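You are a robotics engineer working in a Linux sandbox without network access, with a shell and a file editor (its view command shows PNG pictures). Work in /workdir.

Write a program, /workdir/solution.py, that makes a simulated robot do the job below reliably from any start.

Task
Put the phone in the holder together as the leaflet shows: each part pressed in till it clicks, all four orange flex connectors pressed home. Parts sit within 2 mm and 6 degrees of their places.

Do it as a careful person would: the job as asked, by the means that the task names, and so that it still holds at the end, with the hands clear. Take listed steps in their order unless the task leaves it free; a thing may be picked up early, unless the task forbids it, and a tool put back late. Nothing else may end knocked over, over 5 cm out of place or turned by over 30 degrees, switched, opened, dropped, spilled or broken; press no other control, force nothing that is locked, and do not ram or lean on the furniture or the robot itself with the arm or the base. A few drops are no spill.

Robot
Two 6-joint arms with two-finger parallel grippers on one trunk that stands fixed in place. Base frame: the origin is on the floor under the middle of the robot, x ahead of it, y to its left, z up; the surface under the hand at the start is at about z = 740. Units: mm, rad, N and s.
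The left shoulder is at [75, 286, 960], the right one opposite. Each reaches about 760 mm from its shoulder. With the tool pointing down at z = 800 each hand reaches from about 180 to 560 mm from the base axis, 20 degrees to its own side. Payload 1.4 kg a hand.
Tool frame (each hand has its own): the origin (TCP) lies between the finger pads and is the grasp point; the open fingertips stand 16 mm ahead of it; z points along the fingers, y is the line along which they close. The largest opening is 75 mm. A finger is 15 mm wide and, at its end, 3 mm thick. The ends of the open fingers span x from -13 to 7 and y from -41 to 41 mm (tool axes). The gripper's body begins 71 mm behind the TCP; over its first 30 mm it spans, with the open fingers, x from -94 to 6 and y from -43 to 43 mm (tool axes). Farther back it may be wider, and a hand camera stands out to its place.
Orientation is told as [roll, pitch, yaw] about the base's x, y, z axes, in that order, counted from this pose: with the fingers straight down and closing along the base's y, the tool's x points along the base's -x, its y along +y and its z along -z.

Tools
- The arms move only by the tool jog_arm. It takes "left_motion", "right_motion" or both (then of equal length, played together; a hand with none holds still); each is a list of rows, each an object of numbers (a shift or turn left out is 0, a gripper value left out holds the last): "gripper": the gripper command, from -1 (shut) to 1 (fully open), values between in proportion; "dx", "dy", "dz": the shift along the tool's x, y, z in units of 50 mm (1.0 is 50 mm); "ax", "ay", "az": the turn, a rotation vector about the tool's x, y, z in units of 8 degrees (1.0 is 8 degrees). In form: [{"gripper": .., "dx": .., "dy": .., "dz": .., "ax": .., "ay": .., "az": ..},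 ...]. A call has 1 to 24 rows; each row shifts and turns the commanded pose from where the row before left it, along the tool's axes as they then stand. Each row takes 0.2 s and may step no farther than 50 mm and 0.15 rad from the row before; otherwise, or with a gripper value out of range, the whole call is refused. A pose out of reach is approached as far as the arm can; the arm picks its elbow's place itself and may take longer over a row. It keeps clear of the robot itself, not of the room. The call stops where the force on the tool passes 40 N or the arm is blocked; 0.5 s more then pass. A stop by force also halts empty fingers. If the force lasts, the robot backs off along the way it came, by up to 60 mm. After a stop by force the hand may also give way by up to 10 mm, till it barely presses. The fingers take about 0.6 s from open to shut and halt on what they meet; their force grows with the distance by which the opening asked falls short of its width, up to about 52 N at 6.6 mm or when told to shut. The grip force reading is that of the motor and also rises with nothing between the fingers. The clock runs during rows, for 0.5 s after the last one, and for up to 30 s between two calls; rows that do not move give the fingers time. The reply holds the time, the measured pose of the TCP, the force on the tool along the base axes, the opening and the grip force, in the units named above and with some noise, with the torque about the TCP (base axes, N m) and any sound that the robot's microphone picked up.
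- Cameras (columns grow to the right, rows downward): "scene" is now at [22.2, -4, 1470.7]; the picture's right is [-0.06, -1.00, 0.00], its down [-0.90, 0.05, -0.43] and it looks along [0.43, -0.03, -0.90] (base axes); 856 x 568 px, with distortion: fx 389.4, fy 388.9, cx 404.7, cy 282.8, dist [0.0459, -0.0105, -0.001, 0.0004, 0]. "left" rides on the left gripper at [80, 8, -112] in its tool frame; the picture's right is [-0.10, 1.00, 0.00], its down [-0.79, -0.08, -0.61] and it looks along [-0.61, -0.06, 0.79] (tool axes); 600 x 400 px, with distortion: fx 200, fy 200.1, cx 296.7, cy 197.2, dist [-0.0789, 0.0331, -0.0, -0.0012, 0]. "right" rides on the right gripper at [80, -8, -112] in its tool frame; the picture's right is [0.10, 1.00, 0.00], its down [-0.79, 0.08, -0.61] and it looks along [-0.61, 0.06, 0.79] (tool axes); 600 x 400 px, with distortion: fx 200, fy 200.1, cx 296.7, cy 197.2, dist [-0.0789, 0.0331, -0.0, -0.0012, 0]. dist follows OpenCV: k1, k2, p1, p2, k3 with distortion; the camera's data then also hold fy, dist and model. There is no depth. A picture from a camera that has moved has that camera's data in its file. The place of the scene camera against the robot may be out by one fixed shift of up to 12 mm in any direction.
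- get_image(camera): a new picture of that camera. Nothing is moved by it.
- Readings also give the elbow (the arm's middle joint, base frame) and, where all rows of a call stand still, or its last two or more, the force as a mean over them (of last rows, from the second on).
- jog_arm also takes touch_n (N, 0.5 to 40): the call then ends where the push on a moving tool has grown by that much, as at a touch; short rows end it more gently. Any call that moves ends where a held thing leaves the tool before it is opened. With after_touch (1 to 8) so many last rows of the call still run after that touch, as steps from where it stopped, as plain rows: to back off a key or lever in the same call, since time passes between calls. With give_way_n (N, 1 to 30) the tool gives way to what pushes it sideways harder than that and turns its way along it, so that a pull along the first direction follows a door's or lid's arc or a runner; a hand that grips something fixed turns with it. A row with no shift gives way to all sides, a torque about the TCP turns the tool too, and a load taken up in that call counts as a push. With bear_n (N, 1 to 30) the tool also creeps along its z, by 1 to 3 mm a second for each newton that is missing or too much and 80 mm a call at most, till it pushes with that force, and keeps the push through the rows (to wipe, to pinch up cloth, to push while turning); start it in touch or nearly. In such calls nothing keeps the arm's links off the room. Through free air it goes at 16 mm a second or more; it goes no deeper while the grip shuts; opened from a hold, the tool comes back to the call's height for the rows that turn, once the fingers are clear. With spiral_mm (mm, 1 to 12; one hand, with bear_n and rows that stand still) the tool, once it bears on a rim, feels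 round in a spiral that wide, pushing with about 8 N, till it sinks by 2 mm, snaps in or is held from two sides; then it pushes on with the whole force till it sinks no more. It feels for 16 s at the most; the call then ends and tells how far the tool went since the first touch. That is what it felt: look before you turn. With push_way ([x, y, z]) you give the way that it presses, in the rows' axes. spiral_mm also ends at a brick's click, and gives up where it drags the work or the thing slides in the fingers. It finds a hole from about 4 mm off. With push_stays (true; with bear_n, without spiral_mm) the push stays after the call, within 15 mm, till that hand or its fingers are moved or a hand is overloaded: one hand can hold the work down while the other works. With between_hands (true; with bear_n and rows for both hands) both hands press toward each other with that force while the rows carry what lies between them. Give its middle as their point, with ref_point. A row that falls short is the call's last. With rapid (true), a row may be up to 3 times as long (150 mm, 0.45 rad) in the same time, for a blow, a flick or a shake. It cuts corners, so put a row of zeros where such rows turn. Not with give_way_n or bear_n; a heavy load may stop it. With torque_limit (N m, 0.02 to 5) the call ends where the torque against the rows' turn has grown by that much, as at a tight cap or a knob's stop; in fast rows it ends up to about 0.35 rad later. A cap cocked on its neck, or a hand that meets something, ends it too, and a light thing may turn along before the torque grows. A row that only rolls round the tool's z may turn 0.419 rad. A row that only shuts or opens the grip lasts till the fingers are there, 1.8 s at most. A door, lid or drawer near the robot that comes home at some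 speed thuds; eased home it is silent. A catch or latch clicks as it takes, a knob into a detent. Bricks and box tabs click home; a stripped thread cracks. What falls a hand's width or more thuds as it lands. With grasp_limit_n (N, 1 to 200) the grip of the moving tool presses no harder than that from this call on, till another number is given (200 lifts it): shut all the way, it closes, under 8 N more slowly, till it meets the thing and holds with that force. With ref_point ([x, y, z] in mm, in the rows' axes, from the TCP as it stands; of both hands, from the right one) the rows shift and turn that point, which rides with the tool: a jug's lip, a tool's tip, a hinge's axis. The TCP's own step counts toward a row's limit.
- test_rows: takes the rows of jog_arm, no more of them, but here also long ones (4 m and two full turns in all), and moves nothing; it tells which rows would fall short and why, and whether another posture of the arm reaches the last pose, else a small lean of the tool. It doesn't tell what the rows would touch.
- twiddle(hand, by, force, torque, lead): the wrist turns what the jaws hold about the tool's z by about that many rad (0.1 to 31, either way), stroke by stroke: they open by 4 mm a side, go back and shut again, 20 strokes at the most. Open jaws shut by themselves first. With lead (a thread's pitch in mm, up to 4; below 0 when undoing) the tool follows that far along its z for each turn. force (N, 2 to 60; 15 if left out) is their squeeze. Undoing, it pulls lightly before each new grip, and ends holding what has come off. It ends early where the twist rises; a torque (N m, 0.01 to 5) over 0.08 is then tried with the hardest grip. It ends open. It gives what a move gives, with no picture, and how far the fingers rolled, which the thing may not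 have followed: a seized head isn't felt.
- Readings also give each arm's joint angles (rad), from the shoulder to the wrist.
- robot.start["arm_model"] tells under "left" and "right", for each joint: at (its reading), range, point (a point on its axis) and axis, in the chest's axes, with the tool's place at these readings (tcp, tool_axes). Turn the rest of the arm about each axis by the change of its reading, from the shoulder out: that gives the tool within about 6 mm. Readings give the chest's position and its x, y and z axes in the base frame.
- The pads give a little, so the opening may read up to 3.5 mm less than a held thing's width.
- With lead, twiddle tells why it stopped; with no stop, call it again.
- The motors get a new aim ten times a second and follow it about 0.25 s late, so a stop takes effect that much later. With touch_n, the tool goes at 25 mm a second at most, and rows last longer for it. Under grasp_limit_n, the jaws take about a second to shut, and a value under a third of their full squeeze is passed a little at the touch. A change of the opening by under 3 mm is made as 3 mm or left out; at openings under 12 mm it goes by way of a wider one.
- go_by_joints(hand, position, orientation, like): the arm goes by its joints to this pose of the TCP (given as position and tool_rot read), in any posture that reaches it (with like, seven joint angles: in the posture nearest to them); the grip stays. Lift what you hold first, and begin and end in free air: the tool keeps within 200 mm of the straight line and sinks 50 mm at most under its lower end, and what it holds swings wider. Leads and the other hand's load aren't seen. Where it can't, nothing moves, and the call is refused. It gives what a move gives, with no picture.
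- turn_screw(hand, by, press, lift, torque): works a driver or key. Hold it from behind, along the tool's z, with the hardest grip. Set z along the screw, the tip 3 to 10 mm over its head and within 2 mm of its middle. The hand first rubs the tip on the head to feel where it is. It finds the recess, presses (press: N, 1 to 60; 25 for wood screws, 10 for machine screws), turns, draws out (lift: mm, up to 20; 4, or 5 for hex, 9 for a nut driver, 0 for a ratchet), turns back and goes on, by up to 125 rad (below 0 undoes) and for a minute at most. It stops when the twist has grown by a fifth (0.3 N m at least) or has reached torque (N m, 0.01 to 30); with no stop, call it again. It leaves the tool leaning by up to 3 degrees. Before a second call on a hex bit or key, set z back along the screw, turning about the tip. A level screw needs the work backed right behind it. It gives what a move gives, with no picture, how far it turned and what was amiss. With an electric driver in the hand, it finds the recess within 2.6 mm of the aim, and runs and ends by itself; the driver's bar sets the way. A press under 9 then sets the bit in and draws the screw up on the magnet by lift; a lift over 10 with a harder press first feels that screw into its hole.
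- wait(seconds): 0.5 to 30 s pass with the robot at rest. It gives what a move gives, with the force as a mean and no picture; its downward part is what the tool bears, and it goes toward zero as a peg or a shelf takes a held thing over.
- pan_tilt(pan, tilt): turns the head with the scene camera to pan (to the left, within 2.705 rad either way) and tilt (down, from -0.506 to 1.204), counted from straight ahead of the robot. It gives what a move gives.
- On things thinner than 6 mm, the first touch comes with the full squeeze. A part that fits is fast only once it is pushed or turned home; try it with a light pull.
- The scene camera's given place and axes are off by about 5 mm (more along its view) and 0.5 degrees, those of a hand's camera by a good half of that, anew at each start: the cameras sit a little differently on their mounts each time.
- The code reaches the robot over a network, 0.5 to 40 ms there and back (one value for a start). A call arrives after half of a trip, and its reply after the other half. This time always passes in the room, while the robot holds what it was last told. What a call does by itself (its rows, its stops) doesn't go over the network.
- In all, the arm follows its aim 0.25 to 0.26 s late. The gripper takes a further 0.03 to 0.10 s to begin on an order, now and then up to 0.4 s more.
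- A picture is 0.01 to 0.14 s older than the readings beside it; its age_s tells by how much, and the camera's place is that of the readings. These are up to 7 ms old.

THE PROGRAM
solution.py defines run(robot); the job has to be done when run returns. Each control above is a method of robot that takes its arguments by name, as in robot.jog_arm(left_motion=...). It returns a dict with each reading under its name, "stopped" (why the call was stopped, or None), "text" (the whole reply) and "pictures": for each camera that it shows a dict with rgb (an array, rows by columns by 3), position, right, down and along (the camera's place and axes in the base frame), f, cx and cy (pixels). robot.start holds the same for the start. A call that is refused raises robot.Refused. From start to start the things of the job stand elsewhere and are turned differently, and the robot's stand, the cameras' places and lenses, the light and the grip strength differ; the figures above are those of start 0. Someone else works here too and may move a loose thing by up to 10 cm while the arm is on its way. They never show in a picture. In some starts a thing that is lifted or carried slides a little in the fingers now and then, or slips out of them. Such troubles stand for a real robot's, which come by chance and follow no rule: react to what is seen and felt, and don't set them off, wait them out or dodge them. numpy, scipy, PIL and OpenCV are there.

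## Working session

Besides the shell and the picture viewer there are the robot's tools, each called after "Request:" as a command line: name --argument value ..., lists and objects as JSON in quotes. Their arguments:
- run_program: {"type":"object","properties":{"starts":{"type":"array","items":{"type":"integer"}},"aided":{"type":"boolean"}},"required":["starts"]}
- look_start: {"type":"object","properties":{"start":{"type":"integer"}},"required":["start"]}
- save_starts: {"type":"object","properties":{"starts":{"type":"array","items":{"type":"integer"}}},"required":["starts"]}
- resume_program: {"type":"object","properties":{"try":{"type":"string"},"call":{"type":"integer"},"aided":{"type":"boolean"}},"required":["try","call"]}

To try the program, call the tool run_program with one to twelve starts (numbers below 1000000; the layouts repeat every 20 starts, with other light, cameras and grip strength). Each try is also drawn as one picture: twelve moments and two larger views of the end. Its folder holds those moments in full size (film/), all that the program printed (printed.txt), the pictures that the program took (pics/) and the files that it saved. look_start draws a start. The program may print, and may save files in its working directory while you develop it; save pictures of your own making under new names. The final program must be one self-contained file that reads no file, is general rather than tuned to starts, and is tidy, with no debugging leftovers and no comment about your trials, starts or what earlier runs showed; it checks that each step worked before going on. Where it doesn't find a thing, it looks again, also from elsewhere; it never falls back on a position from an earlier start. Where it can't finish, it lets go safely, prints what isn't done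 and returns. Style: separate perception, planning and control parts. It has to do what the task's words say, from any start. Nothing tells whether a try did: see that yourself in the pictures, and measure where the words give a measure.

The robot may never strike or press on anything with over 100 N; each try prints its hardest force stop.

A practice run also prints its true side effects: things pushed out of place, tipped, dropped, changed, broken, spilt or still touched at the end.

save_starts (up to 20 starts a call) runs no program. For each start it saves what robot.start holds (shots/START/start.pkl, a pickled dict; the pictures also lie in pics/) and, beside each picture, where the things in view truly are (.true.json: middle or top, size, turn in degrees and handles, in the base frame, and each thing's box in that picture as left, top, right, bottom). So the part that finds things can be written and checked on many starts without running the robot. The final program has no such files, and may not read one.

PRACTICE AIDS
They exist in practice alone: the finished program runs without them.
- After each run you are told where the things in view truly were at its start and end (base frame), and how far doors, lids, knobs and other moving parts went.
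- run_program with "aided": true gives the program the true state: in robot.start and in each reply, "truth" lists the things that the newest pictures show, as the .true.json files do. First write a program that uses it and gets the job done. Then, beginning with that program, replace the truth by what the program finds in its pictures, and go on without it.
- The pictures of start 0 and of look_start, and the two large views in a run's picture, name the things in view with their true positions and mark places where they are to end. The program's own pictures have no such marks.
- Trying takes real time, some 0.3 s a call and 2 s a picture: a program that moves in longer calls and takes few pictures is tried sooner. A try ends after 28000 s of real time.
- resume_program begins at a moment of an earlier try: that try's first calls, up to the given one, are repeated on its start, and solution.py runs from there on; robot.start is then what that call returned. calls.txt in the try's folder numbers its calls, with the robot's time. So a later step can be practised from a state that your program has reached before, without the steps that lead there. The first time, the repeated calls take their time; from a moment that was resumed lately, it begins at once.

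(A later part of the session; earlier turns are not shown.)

```bash
cd /workdir && cp solution.py /tmp/solution_v29.py && cat dev/rp.py dev/v2.py | head -120; ls runs/051_start703 runs/051_start703/pics | head -30; sed -n 1,140p src/a_model.py
```

```text
"""replay of an unaided run's picture: find the camera by tracking from the given place"""
from lib import *
from PIL import Image
def pic_of(run,k):
    f=glob.glob(f'/workdir/runs/{run}/pics/{k:03d}_*.png')[0]; j=json.load(open(f[:-3]+'json')); j['rgb']=np.array(Image.open(f).convert('RGB')); return j
if __name__=='__main__':
    ims=[]
    for k,(u,v) in ((159,(296,168)),(170,None or (0,0)),(172,(0,0)),(176,(0,0)),(179,(312,146)),(181,(0,0))):
        p=pic_of('042_start502',k)
        if u==0:
            C=camera_of(p); q=apply(inverse(C),(315,237,750)); u,v=(q[:2]/q[2]*p['f']+(p['cx'],p['cy'])).astype(int)
        print(k,u,v,np.round(p['position'])); v=max(v,35); ims.append(p['rgb'][v-35:v+35,u-35:u+35])
    show(ims,s=6,cols=3)
from lib import *
from PIL import Image
ims=[]
fs=sorted(glob.glob(f'/workdir/runs/{sys.argv[1]}/pics/*.png'),key=lambda f:int(f.split('/')[-1].split('_')[0]))
for k in sys.argv[2:]:
    f=[f for f in fs if int(f.split('/')[-1].split('_')[0])>=int(k)][0]; print(f[-14:]); ims.append(np.array(Image.open(f).convert('RGB'))[40:230,190:410])
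show(ims,s=2,cols=3)
runs/051_start703:
calls.txt
film
film.png
pics
printed.txt
solution.py

runs/051_start703/pics:
000_left.json
000_left.png
000_right.json
000_right.png
000_scene.json
000_scene.png
003_scene.json
003_scene.png
006_right.json
006_right.png
010_right.json
010_right.png
014_right.json
014_right.png
019_right.json
019_right.png
022_right.json
022_right.png
026_left.json
026_left.png
028_left.json
# ---------------------------------------------------------------------------
# What the things look like (mm).  The workplace frame has its origin on the
# table under the middle of the phone; x points away from the robot, y left.
# ---------------------------------------------------------------------------

PALETTE = dict(
    sheet=(85, 130, 172), line=(103, 149, 191), mat=(83, 156, 147), post=(92, 171, 161), plate=(162, 163, 168),
    yellow=(230, 185, 65), navy=(68, 79, 102), dark=(57, 57, 59), floor=(183, 180, 180), pale=(162, 162, 182),
    grey=(73, 73, 76), lilac=(179, 141, 219), orange=(205, 115, 40), tan=(175, 155, 122), white=(218, 208, 206),
    steel=(162, 158, 154), metal=(205, 204, 202), black=(33, 34, 35), lens=(36, 36, 40), red=(199, 78, 72),
    blue=(72, 106, 178), pcb=(57, 97, 74), ivory=(240, 232, 200), olive=(175, 155, 100), gold=(205, 170, 87),
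    tin=(228, 227, 227), copper=(224, 140, 92), brass=(196, 167, 80), print=(150, 152, 155),
    faint=(82, 84, 88), label=(205, 206, 210), coal=(78, 80, 83), ash=(112, 115, 120), tape=(160, 128, 72),
    finger=(42, 44, 44), pad=(66, 70, 68))
SHINY = {"metal", "tin", "copper", "brass"}     # these look dull or bright with the angle of view
SIDE_SHADE = dict(plate=0.7, mat=0.55, dark=0.6, steel=0.5, navy=0.5)     # else 0.36


def block(colour, x, y, length, width, z0, z1, radius=0, wall=0):
    """A slab given by its middle and its size."""
    return colour, x - length / 2, x + length / 2, y - width / 2, y + width / 2, z0, z1, radius, wall


def disc(colour, x, y, diameter, z0, z1):
    return block(colour, x, y, diameter, diameter, z0, z1, diameter)


def corners(x, y):
    return [(x, y), (-x, y), (-x, -y), (x, -y)]


def shield(colour, length, width):
    return [block(colour, 0, 0, length, width, 0, 2)] + [
        block("dark", x, y, 1, 1, 2, 2) for x, y in corners(length / 2 - 2, width / 2 - 2)]


def board(colour, length, width, x, y):
    return [block(colour, 0, 0, length, width, 0, BOARD)] + [
        disc(shade, *corner, size, BOARD, BOARD)
        for corner in corners(x, y) for shade, size in (("ivory", 3.6), ("lens", 1.8))]


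def plate(length, width, radius):
    """Corners of a plate whose two corners on the +y side (radius < 0: -y side) are round."""
    size, angles = abs(radius), np.linspace(0, math.pi / 2, 5)
    arc = np.c_[length / 2 - size + size * np.cos(angles), width / 2 - size + size * np.sin(angles)]
    rim = np.r_[arc, arc[::-1] * (-1, 1), [(-length / 2, -width / 2), (length / 2, -width / 2)]]
    return rim * np.sign(radius)


def fence(x, y, length, width):
    return block("steel", x, y, length + 1.9, width + 1.9, BOARD, BOARD + 1.2, 0, 0.5)


def socket(x, y, length):
    return [block("gold", x, y, length, 2.8, BOARD, BOARD + 1.1),
            block("lens", x, y, length, 0.9, BOARD + 1.1, BOARD + 1.1)]


MAT, POST, FLOOR, BOARD = 3.0, 9.9, 16.9, 1.2
SHAPES = {
    "light sensor": [block("red", 0, 0, 9, 6, 0, 3), disc("lens", 2, 0, 2.2, 3, 3),
                     disc("lens", -2, 0, 2.2, 3, 3)],
    "selfie camera": [block("dark", 0, 0, 6, 6, 0, 2.6), disc("metal", 0, 0, 5.3, 2.6, 3.3),
                      disc("lens", 0, 0, 3, 3.3, 3.3)],
    "earpiece": [block("metal", 0, 0, 13, 6, 0, 3.1), block("grey", 0, 0, 9.2, 3.1, 3.1, 3.1)],
    "logic board": board("pcb", 58, 37, 26.4, 15.9) + [
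        fence(21.7, 7.05, 10, 16), fence(0.5, 6, 20, 18), fence(-20.3, 9.9, 12, 12),
        fence(-21.7, -8.45, 8, 8),
        block("gold", -20.3, 9.9, 9.6, 9.6, BOARD, BOARD), block("gold", -21.7, -8.45, 6.7, 6.7, BOARD, BOARD),
        block("dark", 21.5, 9.25, 6.7, 7.8, BOARD, 1.8), block("dark", 20.6, 2.1, 3.5, 3.3, BOARD, 1.8),
        block("dark", 0.5, 8.5, 13.7, 8.8, BOARD, 1.8), block("dark", -1.4, 0.45, 7.6, 3.5, BOARD, 1.8),
        *socket(22, -13.05, 7.6), *socket(4.6, -13.05, 15.6), *socket(-10.1, -13.05, 5.6)],
    "tin shield": shield("tin", 10, 16),
    "copper shield": shield("copper", 20, 18),
    "wide-angle camera": [block("blue", 0, 0, 8, 8, 0, 3.3), disc("dark", 0, 0, 6.4, 3.3, 4.1),
                          disc("lens", 0, 0, 4.4, 4.1, 4.1)],
    "main camera": [block("metal", 0, 0, 12, 12, 0, 3.6), disc("dark", 0, 0, 9.4, 3.6, 4.3),
                    disc("lens", 0, 0, 6, 4.3, 4.3)],
    "port board": board("blue", 26, 27, 10, 11) + [
        fence(0, 0.15, 15, 9), block("dark", 0, 1.5, 10.6, 4.5, BOARD, 1.6),
        block("dark", -1.5, -2.7, 5.7, 2, BOARD, 1.6), *socket(0, 9.1, 9.7),
        block("metal", 0, -10.05, 8.2, 6.6, BOARD, 3.6)],
    "brass shield": shield("brass", 15, 9),
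    "vibration motor": [disc("metal", 0, 0, 10, 0, 3), disc("grey", 0, 0, 7.2, 3, 3)],
    "earphone jack": [block("ivory", 0, 0, 6, 12, 0, 4)] + [
        block("olive", 0, y, 4.6, 1.1, 4, 4) for y in (-3.4, 0, 3.4)],
    "loudspeaker": [block("dark", 0, 0, 15, 23, 0, 3.6), block("metal", 0, 0, 10.2, 14.6, 3.6, 3.6),
                    block("grey", 0, 0, 5.8, 10, 3.6, 3.6)],
    "pouch battery": [block("dark", 0, 0, 58, 76, 0, 5), block("yellow", 0, 36, 55, 4, 5, 5),
                      block("print", 20, 16.75, 5, 31.5, 5, 5), block("faint", 10, 7.75, 3.5, 49.5, 5, 5),
                      block("print", -1.25, 9.25, 6.5, 46.5, 5, 5), block("faint", -18, 14.25, 15, 36.5, 5, 5),
                      block("label", -18.5, -22.75, 12, 22.5, 5, 5)],
    "speaker cover": [("coal", plate(74, 34, -10), 0, 1), block("ash", 8.5, 3.9, 30, 18.6, 1, 1),
                      block("tape", 31.8, 1.75, 3, 21.1, 1, 1), block("tape", -8.85, -13.3, 30.3, 3, 1, 1)],
    "camera cover": [("coal", plate(74, 52, 10).clip((x0, y0), (x1, y1)), 0, 1) for x0, x1, y0, y1 in (
        (-13, 37, -26, 26), (-37, -27, -26, 26), (-27, -13, 12, 26), (-27, -13, -26, -18.5))] + [
        block("ash", 9.3, -4.05, 30.2, 35.5, 1, 1), block("tape", 32.65, -2, 3.3, 38, 1, 1),
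        block("tape", -6.5, 21.8, 31, 3, 1, 1)]}

# The leaflet's order.  For each part: what it sits on, its seat there (x, y, z), and in how
# many turns about its upright axis it looks and fits the same.
STEPS = [
    ("light sensor", None, (-19, 75.75, FLOOR), 2), ("selfie camera", None, (0, 75.75, FLOOR), 4),
    ("earpiece", None, (20.1, 75.75, FLOOR), 2), ("logic board", None, (0, 51.4, FLOOR), 1),
    ("tin shield", "logic board", (21.7, 7.05, BOARD), 2), ("copper shield", "logic board", (0.5, 6, BOARD), 2),
    ("wide-angle camera", "logic board", (-21.7, -8.45, BOARD), 4),
    ("main camera", "logic board", (-20.3, 9.9, BOARD), 4), ("port board", None, (0, -65.9, FLOOR), 1),
    ("brass shield", "port board", (0, 0.15, BOARD), 2), ("vibration motor", None, (27.35, -58.3, FLOOR), 4),
    ("earphone jack", None, (21.57, -72.25, FLOOR), 2), ("loudspeaker", None, (-24.5, -64.6, FLOOR), 2),
    ("pouch battery", None, (0, -8.5, FLOOR), 1), ("speaker cover", None, (0, -65, 21), 1),
    ("camera cover", None, (0, 56.7, 21), 1)]

ROUND = {"vibration motor"}
FAINT = {"selfie camera"}       # its corners do not show against the dark frame

# Flex connectors: what they hang on, their hinge there (x, y, z, turn), width and open angle.
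CONNECTORS = [("display connector", None, (4.4, 30.7, 19.5, 0), 16, 2.09),
              ("fingerprint connector", None, (-10.1, 30.7, 19.5, 0), 6, 2.09),
              ("port connector", None, (-0.2, -48.8, 20.2, math.pi), 10, 2.09),
              ("battery connector", "pouch battery", (21.5, 38.5, 3, 0), 8, 1.66)]
FLAP_LENGTH, PLUG_AT = 10.6, 7.5

ORDER = [name for name, *_ in STEPS[:13] + CONNECTORS[:3] + STEPS[13:14] + CONNECTORS[3:] + STEPS[14:]]

# A finger from its tip up, in tool axes: x and z of its near and far edge, then how far its
# inner face and the outer side of its near and far edge stand off the opening.
FINGER = np.array([(6, 16.1, -4.5, 16, 0.1, 2.6, 2.6), (5.8, -9.6, -18.9, 1.8, 0.3, 7.7, 6),
                   (5.7, -27.4, -37.7, -20, 1.5, 15, 11), (5.3, -48.5, -60, -40, 2.8, 24.2, 16)])
SHUT_OVERLAP = 2.25
```

```bash
cd /workdir && cat src/f_find.py src/e_world.py
```

```text
# ---------------------------------------------------------------------------
# Perception: finding the workplace and the parts
# ---------------------------------------------------------------------------

SHADE = 0.3             # how much it counts where a picture is only darker than its drawing
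CONVINCING = 0.45       # the share of a difference that a part must explain to leave no doubt
FOUND = 0.35            # the same for a part to be found at a new place
PRESENT = 0.25          # the same for a part where it is expected
MARKED = 0.28           # how strongly the marks on a part's top show at the least
LEANING = 0.06          # a part tilted by more than this does not lie level
LARGE = 40              # parts whose length and width add up to more are not mistaken for others
RIDE_UP = 0.7           # shutting fingers lift a part a little
UNDERLAY = Body(Mesh([block("mat", 0, 0, 200, 200, -1, -1)]), pose())

Sighting = namedtuple("Sighting", "gain part view point yaws")
Claim = namedtuple("Claim", "gain share part pose")


def from_above(bodies, marked, half, scale, yaw=0.0):
    """Top view of bodies turned by yaw: x along its rows and y along its columns, scale mm a pixel."""
    lens = Lens(5000 / scale, half[::-1], (2 * half[1] + 1, 2 * half[0] + 1), 0)
    camera = flat_pose(0, 0, 5000, -yaw) @ pose(axes=np.array([[0, 1, 0], [1, 0, 0], [0, 0, -1.0]]))
    return draw(lens, camera, (0, 0, *lens.size), bodies, marked)


def flattened(view, layers, region, scale, height):
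    """Layers of a view as they lie on a level plane, and the points of that plane."""
    x0, x1, y0, y1 = region
    points = np.dstack(np.meshgrid(np.arange(x0, x1, scale), np.arange(y0, y1, scale), [height], indexing="ij"))
    pixels = np.float32(view.pixels(points).clip(-9, 9999))
    sigma = 0.4 * scale * view.lens.f / (view.camera[2, 3] - height)
    return [cv2.remap(smooth(layer, sigma), pixels, None, cv2.INTER_LINEAR) for layer in layers], points


def find_workplace(world, picture):
    """The workplace frame in the robot's base frame, from a scene picture; None if it is not seen."""
    view, scale = View(*straighten(picture), camera_of(picture)), 4.0
    (image,), points = flattened(view, [view.image], (-50, 1000, -800, 800), scale, TABLE + MAT)

    def match(yaw):
        template = tones(from_above([world.fixed], [], (40, 86), scale, yaw)[..., :3])
        _, score, _, (column, row) = cv2.minMaxLoc(cv2.matchTemplate(tones(image), template, cv2.TM_CCOEFF_NORMED))
        return score, yaw, points[row + 40, column + 86]

    rough = max(map(match, np.radians(np.arange(-40, 41, 4))), key=lambda found: found[0])[1]
    score, yaw, point = max(map(match, rough + np.radians(np.arange(-2, 2.1, 0.5))), key=lambda found: found[0])
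    return flat_pose(*point[:2], TABLE, yaw) if score > 0.4 else None


def even_out(view, bodies):
    """Give the view a copy of its picture without shade and colour cast, and its usable pixels."""
    usable = view.clear_of_fingers(2) * view.over(*WORKPLACE)
    drawing = smooth(draw(view.lens, view.camera, view.whole, bodies, overlay=view.fingers)[..., :3], view.lens.blur)
    ratio = np.log((np.maximum(smooth(view.image, 0.8), 0) + 4) / (drawing + 4))
    hue = ratio - ratio.mean(2, keepdims=True)
    hue -= np.median(hue[usable > 0], 0) if usable.any() else 0
    plain = cv2.erode(usable * np.exp(-(hue ** 2).sum(2) / 0.03), np.ones((3, 3), np.uint8))[..., None]
    sums = sum(share * smooth(np.dstack([ratio * plain, plain]), span) for span, share in ((7, 1), (25, 0.1)))
    light = np.exp(sums[..., :3] / (sums[..., 3:] + 1e-9))
    view.even, view.usable = tones(view.image / light), usable


def mismatch(seen, drawn, shade=1.0):
    """Squared difference of two pictures; with shade below 1 it counts less where seen is darker."""
    difference = seen - drawn
    darker = np.minimum(difference.mean(2), 0)
    return (difference ** 2).sum(2) - 3 * (1 - shade) * darker ** 2


def top_views(part, scale, blur):
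    """A part seen from above in all its turns: for each, the turn, its tones and its cover."""
    radius, period = np.linalg.norm(part.size[:2]) / 2, 2 * math.pi / part.turns
    half, body = math.ceil(radius / scale) + 1, Body(Mesh(SHAPES[part.name], 0.85), part.stance)
    count = 1 if part.round else math.ceil(period / min(0.4, 2 * scale / radius))
    for yaw in np.linspace(0, period, count, endpoint=False):
        top = smooth(from_above([UNDERLAY], [body], (half, half), scale, yaw), blur)
        yield yaw, tones(top[..., :3]), top[..., 3] / 255


def peaks(scores, radius, most):
    """The highest scores of a map that lie a radius apart, each with its cell."""
    for _ in range(most):
        _, score, _, (column, row) = cv2.minMaxLoc(scores)
        if score > 1000:
            yield score, (row, column)
        cv2.circle(scores, (column, row), radius, 0, -1)


def strangeness(view, bodies, region, scale):
    """A view laid flat on a region: its tones, how they differ from the bodies', their weight, the points."""
    strange = mismatch(view.even, view.drawn(view.whole, bodies)[0], SHADE)
    (image, change, weight), points = flattened(view, [view.even, strange, view.usable], region, scale, 9.0)
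    return image, change, weight * (np.linalg.norm(points - view.camera[:3, 3], axis=2) < 330) * scale ** 2, points


def likenesses(view, bodies, part, region, most):
    """The places of a region where a view shows something most like the part lying level."""
    scale = max(0.9, np.linalg.norm(part.size[:2]) / 26)
    image, change, weight, points = strangeness(view, bodies, region, scale)
    yaws, tops, covers = zip(*top_views(part, scale, 0.4 + 0.9 * view.lens.blur / scale))
    plain, half = tops[0][0, 0], len(tops[0]) // 2
    change = np.minimum(change, 1.3 * mismatch(tops[0], plain).max())
    layers = np.dstack([2 * (image - plain), change - mismatch(image, plain), -np.ones_like(weight)])
    shape = [fft.next_fast_len(count + 2 * half, True) for count in weight.shape]
    spectra, gains = fft.rfft2(np.moveaxis(layers, 2, 0) * weight, shape), []
    for top, cover in zip(tops, covers):
        kernels = np.moveaxis(np.dstack([top - plain, np.ones_like(cover), mismatch(top, plain)]), 2, 0) * cover
        gain = fft.irfft2((spectra * fft.rfft2(kernels[:, ::-1, ::-1], shape)).sum(0), shape)
        gains.append(gain[half:half + weight.shape[0], half:half + weight.shape[1]])
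    turns = np.argmax(gains, 0)
    return [Sighting(gain, part, view, points[cell], [yaws[turns[cell]]])
            for gain, cell in peaks(np.max(gains, 0), half, most)]


def oddities(view, bodies, part, region, most):
    """The places of a region where a view shows anything unknown of about the part's size."""
    _, change, weight, points = strangeness(view, bodies, region, 1.0)
    size, period = np.linalg.norm(part.size[:2]), 2 * math.pi / part.turns
    yaws = [0.0] if part.round else np.arange(0, period - 0.1, math.pi / 6)
    return [Sighting(gain, part, view, points[cell], yaws)
            for gain, cell in peaks(smooth(np.minimum(change, 5000) * weight, size / 4) * 10, round(size), most)]


def evidence(world, part, at, views):
    """How much a part at this pose explains in the views: the gain, and its share of all there is."""
    others, before, after = world.bodies(part), 0.0, 0.0
    darkest = -20 if part.small else -20 - 40 * tilt_of(at)     # a leaning part may face away from the light
    for view in views:
        window = view.window(apply(at, part.box), 4)
        if window:
            seen, usable = crop(view.even, window), crop(view.usable, window)
            drawn, cover = view.drawn(window, others, world.bodies_of(part, at))
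            near = usable * (smooth(cover, 1.5) > 0.05)
            dulling = view.drawn(window, others, world.bodies_of(part, at, dull=True))[0] - drawn
            for change, low, high in ((dulling, -0.6, 1.1), (np.dstack([cover] * 3), darkest, 30)):
                weighed = change * usable[..., None]
                drawn += change * np.clip(((seen - drawn) * weighed).sum() / ((change * weighed).sum() + 3), low, high)
            before += (near * mismatch(seen, view.drawn(window, others)[0], SHADE)).sum()
            after += (near * mismatch(seen, drawn, 1 - (1 - SHADE) * (1 - cover))).sum()
    return before - after, (before - after) / (before + 10000)


def resting(relief, part, at):
    """The pose in which a part comes to rest when it is let down from this one."""
    level, points = flat_pose(*at[:2, 3], 0, yaw_of(at)), apply(at, part.underside)
    heights = relief.under(points)
    if np.ptp(heights) < 0.1:
        return raised(level, heights.max())
    arms = np.c_[np.ones(len(points)), points[:, :2] - level[:2, 3]]
    height, along, across = optimize.linprog([1, 0, 0], -arms, -heights, bounds=[(0, None), (-1, 1), (-1, 1)]).x
    return nudged(level, np.r_[0, 0, height, unit((across, -along, 0)) * math.atan(math.hypot(along, across))])


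def can_rest(relief, part, at):
    """Whether the part would stay at this pose or at one very near it."""
    rests = (resting(relief, part, shifted(at, (x, y, 0))) for x, y in [(0, 0)] + corners(0.7, 0.7))
    return any(abs(rest[2, 3] - at[2, 3]) < 1.2 and rest[:3, 2] @ at[:3, 2] > 0.97 for rest in rests)


def ways_to_lie(relief, part, eye, point, yaw):
    """The poses, level or leaning, in which a part may lie whose top is seen at point from eye."""
    def seen_at(height):
        spot = eye + (point - eye) * (height + part.flank - eye[2]) / (point[2] - eye[2])
        return flat_pose(*spot[:2], height, yaw)

    ways = {}
    for height in np.arange(0.0, 27.0):
        rest = resting(relief, part, seen_at(height))
        leaning = tilt_of(rest) > LEANING
        miss = abs(rest[2, 3] - height)
        if miss < 2.5:
            key = "leaning" if leaning else round(rest[2, 3] / 2.5)
            ways[key] = min(ways.get(key, (9,)), (miss, height, rest if leaning else seen_at(rest[2, 3])))
    for height in (MAT, POST):
        if (np.abs(relief.under(apply(seen_at(height), part.underside)) - height) < 0.1).mean() > 0.4:
            ways.setdefault(round(height / 2.5), (0, height, seen_at(height)))
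    return [way[2] for way in ways.values()]


def refined(world, part, relief, at, views):
    """A part's pose fitted to the views in its own plane; if it leans, that follows its supports."""
    at = fit_part(world, part, at, views, FLAT, (2, 2, 0.2))
    if tilt_of(at) > LEANING and part.size[:2].min() > 12:
        return fit_part(world, part, at, views, np.eye(6), (2, 2, 1.5, 0.12, 0.12, 0.2))
    for _ in range(2 * (tilt_of(at) > LEANING)):
        rest = resting(relief, part, at)
        if tilt_of(rest) > LEANING:
            at = fit_part(world, part, rest, views, FLAT, (2, 2, 0.2), (0.0,))
    return at


def settle(world, part, relief, views, eye, point, yaws):
    """The pose that explains the views best for a part seen at point, with its evidence."""
    best = Claim(0.0, 0.0, part, None)
    for way in (way for yaw in yaws for way in ways_to_lie(relief, part, eye, point, yaw)):
        at = refined(world, part, relief, way, views)
        gain, share = evidence(world, part, at, views)
        gain *= 1 if can_rest(relief, part, at) else 0.85
        if gain > best.gain:
            best = Claim(gain, share, part, at)
    return best


def claims(world, sightings, views):
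    """The poses that the views bear out, among those that the sightings suggest."""
    relief, tried = Relief(world.bodies()) if sightings else None, []
    for sighting in sorted(sightings, key=lambda sighting: -sighting.gain):
        gain, part, view, point, yaws = sighting
        near = [s for s in tried if np.linalg.norm(s.point - point) < max(7, s.part.size[:2].min() / 2)]
        if sum(s.part is part for s in near) < 2 and all(gain > 0.25 * s.gain for s in near):
            tried.append(sighting)
            claim = settle(world, part, relief, views, view.camera[:3, 3], point, yaws)
            if claim.share > FOUND and not part.ruled_out(claim.pose):
                yield claim


def clash(one, other):
    """Whether two claims cannot both be true."""
    return one.part is other.part or any(
        (np.abs(apply(inverse(a.pose) @ b.pose, (0, 0, 0)))[:2] < a.part.size[:2] / 2 + 2).all()
        for a, b in ((one, other), (other, one)))


def best_together(options):
    """The claims that can all be true and together explain the most."""
    if not options:
        return []
    pairs = np.eye(len(options))
    rules = [pairs[i] + pairs[k] for i, k in itertools.combinations(range(len(options)), 2)
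             if clash(options[i], options[k])]
    chosen = optimize.milp([-claim.gain for claim in options], integrality=1, bounds=(0, 1),
                           constraints=(np.array([*pairs, *rules]), 0, 1)).x
    return [claim for claim, share in zip(options, chosen) if share > 0.5]


def find_parts(world, parts, views, region, thorough=True):
    """Look for these parts in the views: the large ones, the small ones, then whatever is left over."""
    for limit, spot in ((LARGE, likenesses), (0, likenesses), (0, oddities))[:2 + thorough]:
        missing = [part for part in parts if part.pose is None and part.size[:2].sum() > limit]
        most, bodies = min(len(missing) + 1, 6 if spot is likenesses else 3), world.bodies()
        sightings = [s for part in missing for view in views for s in spot(view, bodies, part, region, most)]
        for claim in best_together(list(claims(world, sightings, views))):
            claim.part.pose, claim.part.views = claim.pose, list(views)


def survey(world, part, views, region):
    """Look for a part in a region; on a mat, first for all that belong there.

    The small ones are told apart anew, unless it was the hand that lost the part.
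    """
    wanted = [other for other in world.parts.values()
              if not other.done and region == mat_region(math.copysign(1, other.post[1, 3]))]
    known = {other: other.pose for other in wanted
             if other.pose is not None and evidence(world, other, other.pose, views)[1] >= 0}
    for other in wanted:
        other.surveyed = True
        if other not in known or other.size[:2].sum() <= LARGE and not part.was_held:
            other.pose = None
    find_parts(world, wanted, views, region)
    for other, at in known.items():
        rivals = [Claim(0, 0, rival, rival.pose) for rival in wanted if rival.pose is not None]
        if not any(clash(Claim(0, 0, other, at), rival) for rival in rivals):
            other.pose = at
    if part not in wanted:
        find_parts(world, [part], views, region)
    if part.pose is None and part.may_have_tumbled:
        part.upside_down = not part.upside_down
        find_parts(world, [part], views, region)
        part.upside_down ^= part.pose is None


def unknown_things(world, views, region):
    """Where the views agree that something unknown stands: how plainly, and its pose with x along its length.
< truncated lines 274-302 >
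...ew])[1] >= PRESENT:
        part.pose, part.views = at, views
    elif not any(np.linalg.norm(top[:2] - spot) < 4 for spot in part.doubted):
        part.doubted.append(top[:2])
        part.lose(at[:2, 3] if part.over_seat else None)


def best_fit(world, part, guesses, view):
    """The pose that explains a view best, among those fitted from each of the guesses on."""
    fits = [fit_part(world, part, guess, [view]) for guess in guesses]
    return max(fits, key=lambda at: evidence(world, part, at, [view])[0])


def marks_shown(world, part, views):
    """How strongly the views show the marks of a part's top: near 1 in full, near 0 on its underside.

    What runs along whole rows or columns of its face is left out; blurred edges would mislead.
    """
    xs, ys = (np.linspace(0.7 - size / 2, size / 2 - 0.7, round(2.5 * size)) for size in part.size[:2])
    face, shown, full = apply(part.pose, np.dstack(np.meshgrid(xs, ys, [part.flank]))), 0.0, 1e-6
    for view in views:
        window = view.window(apply(part.pose, part.box), 5)
        if window:
            top, underside = (view.drawn(window, world.bodies(part), [Body(part.mesh, part.pose @ stance)])[0]
                              for stance in (pose(), part.turned))
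            seen, marks = (cv2.remap(layer.mean(2), np.float32(view.pixels(face) - window[:2]), None, cv2.INTER_LINEAR)
                           for layer in (view.seen(window), top - underside))
            marks = marks - marks.mean(0) - marks.mean(1)[:, None] + marks.mean()
            shown, full = shown + (seen * marks).sum(), full + (marks ** 2).sum()
    return shown / full


def in_hand(world, part, tool, hold, view):
    """A held part's pose in the tool frame, as a view shows it between the fingers."""
    across = hold[1, :3] * (1, 1, 0)
    basis = np.array([np.r_[np.cross(across, UP), 0, 0, 0], np.r_[UP, 0, 0, 0], np.r_[0, 0, 0, across]])
    at = fit_part(world, part, raised(tool @ hold, RIDE_UP), [view], basis, (0.45, 0.5, 0.06))
    return pose((inverse(tool) @ at)[:3, 3], hold[:3, :3])


def keep_track(world, view, target):
    """Forget the loose parts that a view shows to be gone, and look in it for those not known."""
    loose = [part for part in world.parts.values() if not part.done]
    for part in loose:
        if part is not target and part.pose is not None and in_plain_sight(view, part):
            if evidence(world, part, part.pose, [view])[1] < 0:
                part.lose()
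    side = math.copysign(1, view.camera[1, 3])
    find_parts(world, [part for part in loose if part.pose is None and part.surveyed], [view], mat_region(side), False)


def in_plain_sight(view, part):
    columns, rows = np.int32(view.pixels(apply(part.pose, part.box))).T
    inside = ((columns >= 0) & (columns < view.lens.size[0]) & (rows >= 0) & (rows < view.lens.size[1])).all()
    near = np.linalg.norm(part.pose[:3, 3] - view.camera[:3, 3]) < 240
    return inside and near and view.usable[rows, columns].all()


def mat_region(side):
    return (-185, 100, 108, 375) if side > 0 else (-185, 100, -375, -108)


def flap_angle(world, flap, view):
    """How far a connector stands open in a view."""
    sweep = [(x, y, z) for x in (-flap.width / 2, flap.width / 2) for y in (-7, FLAP_LENGTH) for z in (0, FLAP_LENGTH)]
    window = view.window(apply(flap.hinge, sweep), 4)

    def misfit(angle):
        flap.angle = angle
        drawn = view.drawn(window, world.bodies())[0]
        return (compare(view.seen(window), drawn, crop(view.valid, window), 6)[0] ** 2).sum()
    return min(np.arange(0, 2.3, 0.15), key=misfit)


def frame_rim(margin):
    rim = outline(*(np.repeat(FRAME_HALF + margin, 2) * (-1, 1, -1, 1)), 9.5)
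    return np.c_[rim, np.full(len(rim), FRAME_TOP)]


def frame_shifts(world, view):
    """How far the phone's frame lies off its place by each stop of the holder.

    The view is matched to the phone alone, and then to all but the phone.
    """
    cameras = []
    for inside, margin in ((1, 0.0), (0, 4.0)):
        mask = np.full_like(view.valid, 1 - inside)
        cv2.fillConvexPoly(mask, np.int32(view.pixels(frame_rim(margin)).clip(-9999, 9999)), inside)
        piece = View(view.lens, view.image, view.valid * mask, view.camera, view.fingers)
        track(piece, world.bodies(), np.diag((15 / LEVER) ** 2), (4, 2, 1))
        cameras.append(piece.camera)
    return apply(cameras[1] @ inverse(cameras[0]), BY_STOPS) - BY_STOPS


def rides_on_stop(shifts):
    return shifts[:, 2].max() > 3.5
# ---------------------------------------------------------------------------
# Perception: the workplace as known so far
# ---------------------------------------------------------------------------

USABLE_ROWS = 224
FLAT = np.eye(6)[[0, 1, 5]]


class Part:
    """A loose part.  Its pose is that of the middle of its underside, None while unknown."""

    def __init__(self, name, base, seat, turns):
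        self.name, self.base, self.seat_on_base, self.turns = name, base, pose(seat), turns
        self.mesh, self.dull_mesh = Mesh(SHAPES[name]), Mesh(SHAPES[name], 0.5)
        self.round, self.faint = name in ROUND, name in FAINT
        self.carrier = any(under == name for _, under, *_ in STEPS)
        high = self.mesh.quads.max((0, 1))
        self.size = high * (2, 2, 1)
        self.small = self.size[:2].max() < 24
        self.thickness = SHAPES[name][0][-1 if len(SHAPES[name][0]) == 4 else 6]
        self.turned = pose((0, 0, high[2]), rotation((0, math.pi, 0)))
        self.upside_down = self.side_in_doubt = False
        self.box = np.array([(x, y, z) for x, y in corners(*high[:2]) for z in (0, high[2])])
        x, y, turn = POSTS[name]
        self.post = flat_pose(x, y, POST, math.radians(turn))
        self.post_outline = apply(self.post, POST_SHARE * self.box[::2])[:, :2]
        grid = np.array(list(itertools.product(np.linspace(-1, 1, 21), repeat=2)))
        grid = grid[np.linalg.norm(grid, axis=1) < (1.01 if self.round else 2)]
        self.underside = np.c_[grid * high[:2], np.zeros(len(grid))]
        self.pose, self.views, self.last_seen = None, [], None
        self.grips, self.misses, self.presses = [], [], []      # the tool's poses at each of these
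        self.sweeps, self.pinches = 0, []
        self.doubted = []                                       # where a close view did not show it
        self.surveyed = self.was_held = self.done = False

    @property
    def seat(self):
        return self.base.pose @ self.seat_on_base if self.base else self.seat_on_base

    @property
    def stance(self):
        """The pose of its shape in the frame in which it lies."""
        return self.turned if self.upside_down else pose()

    @property
    def flank(self):
        """How far up its sides reach as it lies."""
        return self.size[2] if self.upside_down else self.thickness

    @property
    def may_have_tumbled(self):
        return bool(self.grips) and self.size[:2].max() < 30

    def lose(self, near=None):
        """Forget where the part is; near tells where to look first."""
        self.pose, self.views, self.last_seen = None, [], None if near is None else near[:2]

    def settle_in(self):
        """Note that the part has clicked home; for one that carries others its play counts."""
        at = self.pose if self.carrier and self.pose is not None and self.over_seat else self.seat
        self.pose, self.done = flat_pose(*at[:2, 3], self.seat[2, 3], yaw_of(at)), True

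    def ruled_out(self, at):
        """Whether the fingers have tried there time and again, and found nothing."""
        return sum(np.linalg.norm((tip_of(failed) - at[:3, 3])[:2]) < 10 for failed in self.misses) >= 3

    def pinches_near(self, at):
        return sum(np.linalg.norm((at - spot)[:2, 3]) < 6 for spot in self.pinches)

    @property
    def over_seat(self):
        return np.linalg.norm((self.pose - self.seat)[:3, 3]) < 4


class Connector:
    """A flap that swings about the x axis of its hinge and lies along +y when home."""

    def __init__(self, name, base, hinge, width, angle):
        self.name, self.base, self.hinge_on_base, self.angle = name, base, flat_pose(*hinge), angle
        self.width, self.done = width, False
        self.mesh = Mesh([block("orange", 0, FLAP_LENGTH / 2, width, FLAP_LENGTH, 0.3, 0.6),
                          block("tan", 0, FLAP_LENGTH - 2.1, width, 4.2, 0.6, 0.8),
                          block("black", 0, PLUG_AT, width - 2, 1.4, -0.8, 0.3)])

    @property
    def hinge(self):
        return self.base.pose @ self.hinge_on_base if self.base else self.hinge_on_base

    def body(self, base_pose=np.eye(4)):
        return Body(self.mesh, base_pose @ self.hinge_on_base @ pose(axes=rotation((self.angle, 0, 0))))


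class World:
    """The fixed things, the parts and the connectors."""

    def __init__(self):
        self.parts = {}
        for name, base, seat, turns in STEPS:
            self.parts[name] = Part(name, self.parts.get(base), seat, turns)
        posts = [("post", part.post_outline, MAT, POST) for part in self.parts.values()]
        self.fixed = Body(Mesh(HOLDER + MATS + GRID + posts), pose())
        self.connectors = {name: Connector(name, self.parts.get(base), *rest) for name, base, *rest in CONNECTORS}

    def bodies_of(self, part, at, dull=False):
        flaps = [flap.body(at) for flap in self.connectors.values() if flap.base is part]
        return [Body(part.dull_mesh if dull else part.mesh, at @ part.stance)] + flaps

    def bodies(self, without=None):
        bodies = [self.fixed] + [flap.body() for flap in self.connectors.values() if flap.base is None]
        for part in self.parts.values():
            if part.pose is not None and part is not without:
                bodies += self.bodies_of(part, part.pose)
        return bodies


class Relief:
    """The height of everything known, on a grid over the workplace."""

    SCALE, CORNER, SIZE = 2.0, np.array([-260.0, -440.0]), (1760, 920)

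    def __init__(self, bodies):
        quads = np.concatenate([apply(body.pose, body.mesh.quads[body.mesh.normals @ body.pose[2, :3] > 1e-6])
                                for body in bodies])
        tops, outlines = quads[:, :, 2].max(1), np.int32((quads[:, :, :2] - self.CORNER) * self.SCALE * 16)
        self.heights = {0: np.zeros(self.SIZE, np.float32)}
        for k in np.argsort(tops):
            cv2.fillConvexPoly(self.heights[0], outlines[k], float(tops[k]), cv2.LINE_8, 4)

    def under(self, points, margin=0):
        """The greatest height within margin of each point."""
        if margin not in self.heights:
            size = 2 * round(margin * self.SCALE) + 1
            round_patch = cv2.getStructuringElement(cv2.MORPH_ELLIPSE, (size, size))
            self.heights[margin] = cv2.dilate(self.heights[0], round_patch)
        cells = np.rint((points[..., :2] - self.CORNER) * self.SCALE).astype(int)
        return self.heights[margin][cells[..., 1].clip(0, self.SIZE[0] - 1), cells[..., 0].clip(0, self.SIZE[1] - 1)]

    def rise_needed(self, points, margin=1.0):
        """How far the points must go up to be clear of everything."""
        return float((self.under(points, margin) - points[:, 2]).max())


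def snapshot(arm):
    """A view from the hand's camera, at the pose that the arm's calibration expects."""
    picture = arm.robot.get_image(camera=arm.side)["pictures"][arm.side]
    arm.read_pose = camera_of(picture) @ inverse(arm.given_mount)
    arm.joints = arm.kinematics.solve(arm.read_pose, arm.joints)[0]
    opening = arm.opening or -SHUT_OVERLAP
    return View(*straighten(picture, USABLE_ROWS, arm.blur), arm.tool @ arm.mount,
                finger_faces(opening, arm.mount), opening)


def locate_camera(arm, world, view, held=()):
    """Find the true pose of a view's camera, and teach it to the arm.

    held lists point sets, in tool axes, of what rides with the hand.
    """
    fingers = view.fingers
    view.fingers = fingers + [("finger", apply(inverse(arm.mount), points)) for points in held]
    expected, doubt, slope = arm.calibration.expect(arm.joints, arm.mount)
    view.camera = expected
    rough = np.sqrt(np.diag(doubt)[:3].max()) > 4
    information = track(view, world.bodies(), 4 * doubt, (8, 4, 2, 1) if rough else (4, 2, 1))
    noise = 2 * np.linalg.inv(information + np.diag(LEVER ** 2) * 1e-4) + np.diag((0.03 / LEVER) ** 2)
    view.fingers = fingers
    arm.calibration.learn(slope, twist_between(expected, view.camera), noise)


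def fit_mount(arm, views, bodies):
    """Find how the camera sits on the hand, and its blur, from the fingers in these views."""
    window = (176, 152, 424, 212)
    for soften, rounds in ((3.0, 4), (1.2, 3), (0.0, 5)):
        def residuals(twist):
            for view in views:
                view.fingers = finger_faces(view.opening, nudged(arm.given_mount, twist))
                drawn = view.drawn(window, bodies, soften=soften)[0]
                yield view.seen(window, soften), drawn, crop(view.valid, window), 5 + 2 * soften
        twist = fit(lambda twist: list(residuals(twist)), twist_between(arm.given_mount, arm.mount),
                    (0.4 + soften / 3) / LEVER, np.r_[[2.5] * 3, [0.004] * 3], rounds, np.zeros(6))[0]
        remount(arm, nudged(arm.given_mount, twist))

    def misfit(blur):
        for view in views:
            view.lens.blur = blur
        return sum((compare(*pair)[0] ** 2).sum() for pair in residuals(twist))
    arm.blur = min(np.arange(0.4, 2.0, 0.1), key=misfit)


def remount(arm, mount):
    """Take a better pose of the camera on the hand, keeping what was learnt of the camera."""
    arm.calibration.state[30:] += arm.mount[:3, 3] - mount[:3, 3]
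    arm.mount = mount


def fit_part(world, part, start, views, basis=FLAT, spread=(2, 2, 0.1), softenings=(1.5, 0.0)):
    """A part's pose fitted to views, from start on, along the twists in basis (its own axes)."""
    others = world.bodies(part)
    if part.round or part.faint and start[2, 3] > FLOOR - 1:
        basis, spread = basis[basis[:, 5] == 0], np.array(spread)[basis[:, 5] == 0]
    reach = np.linalg.norm(part.size) / 2
    steps = 0.3 / (np.linalg.norm(basis[:, :3], axis=1) + reach * np.linalg.norm(basis[:, 3:], axis=1))
    values = np.zeros(len(basis))

    def posed(values):
        return start @ nudged(pose(), values @ basis)

    for soften in softenings:
        frames = []
        for view in views:
            window = view.window(apply(posed(values), part.box), 6 + 2 * soften)
            if window:
                frames.append((view, window, view.seen(window, soften)))

        def residuals(values):
            return [(seen, view.drawn(window, others, world.bodies_of(part, posed(values)), soften)[0],
                     crop(view.valid, window), 4 + 2 * soften) for view, window, seen in frames]
        values = fit(residuals, values, steps * (1 + soften), spread, 5, np.zeros(len(basis)))[0]
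    return posed(values)
```

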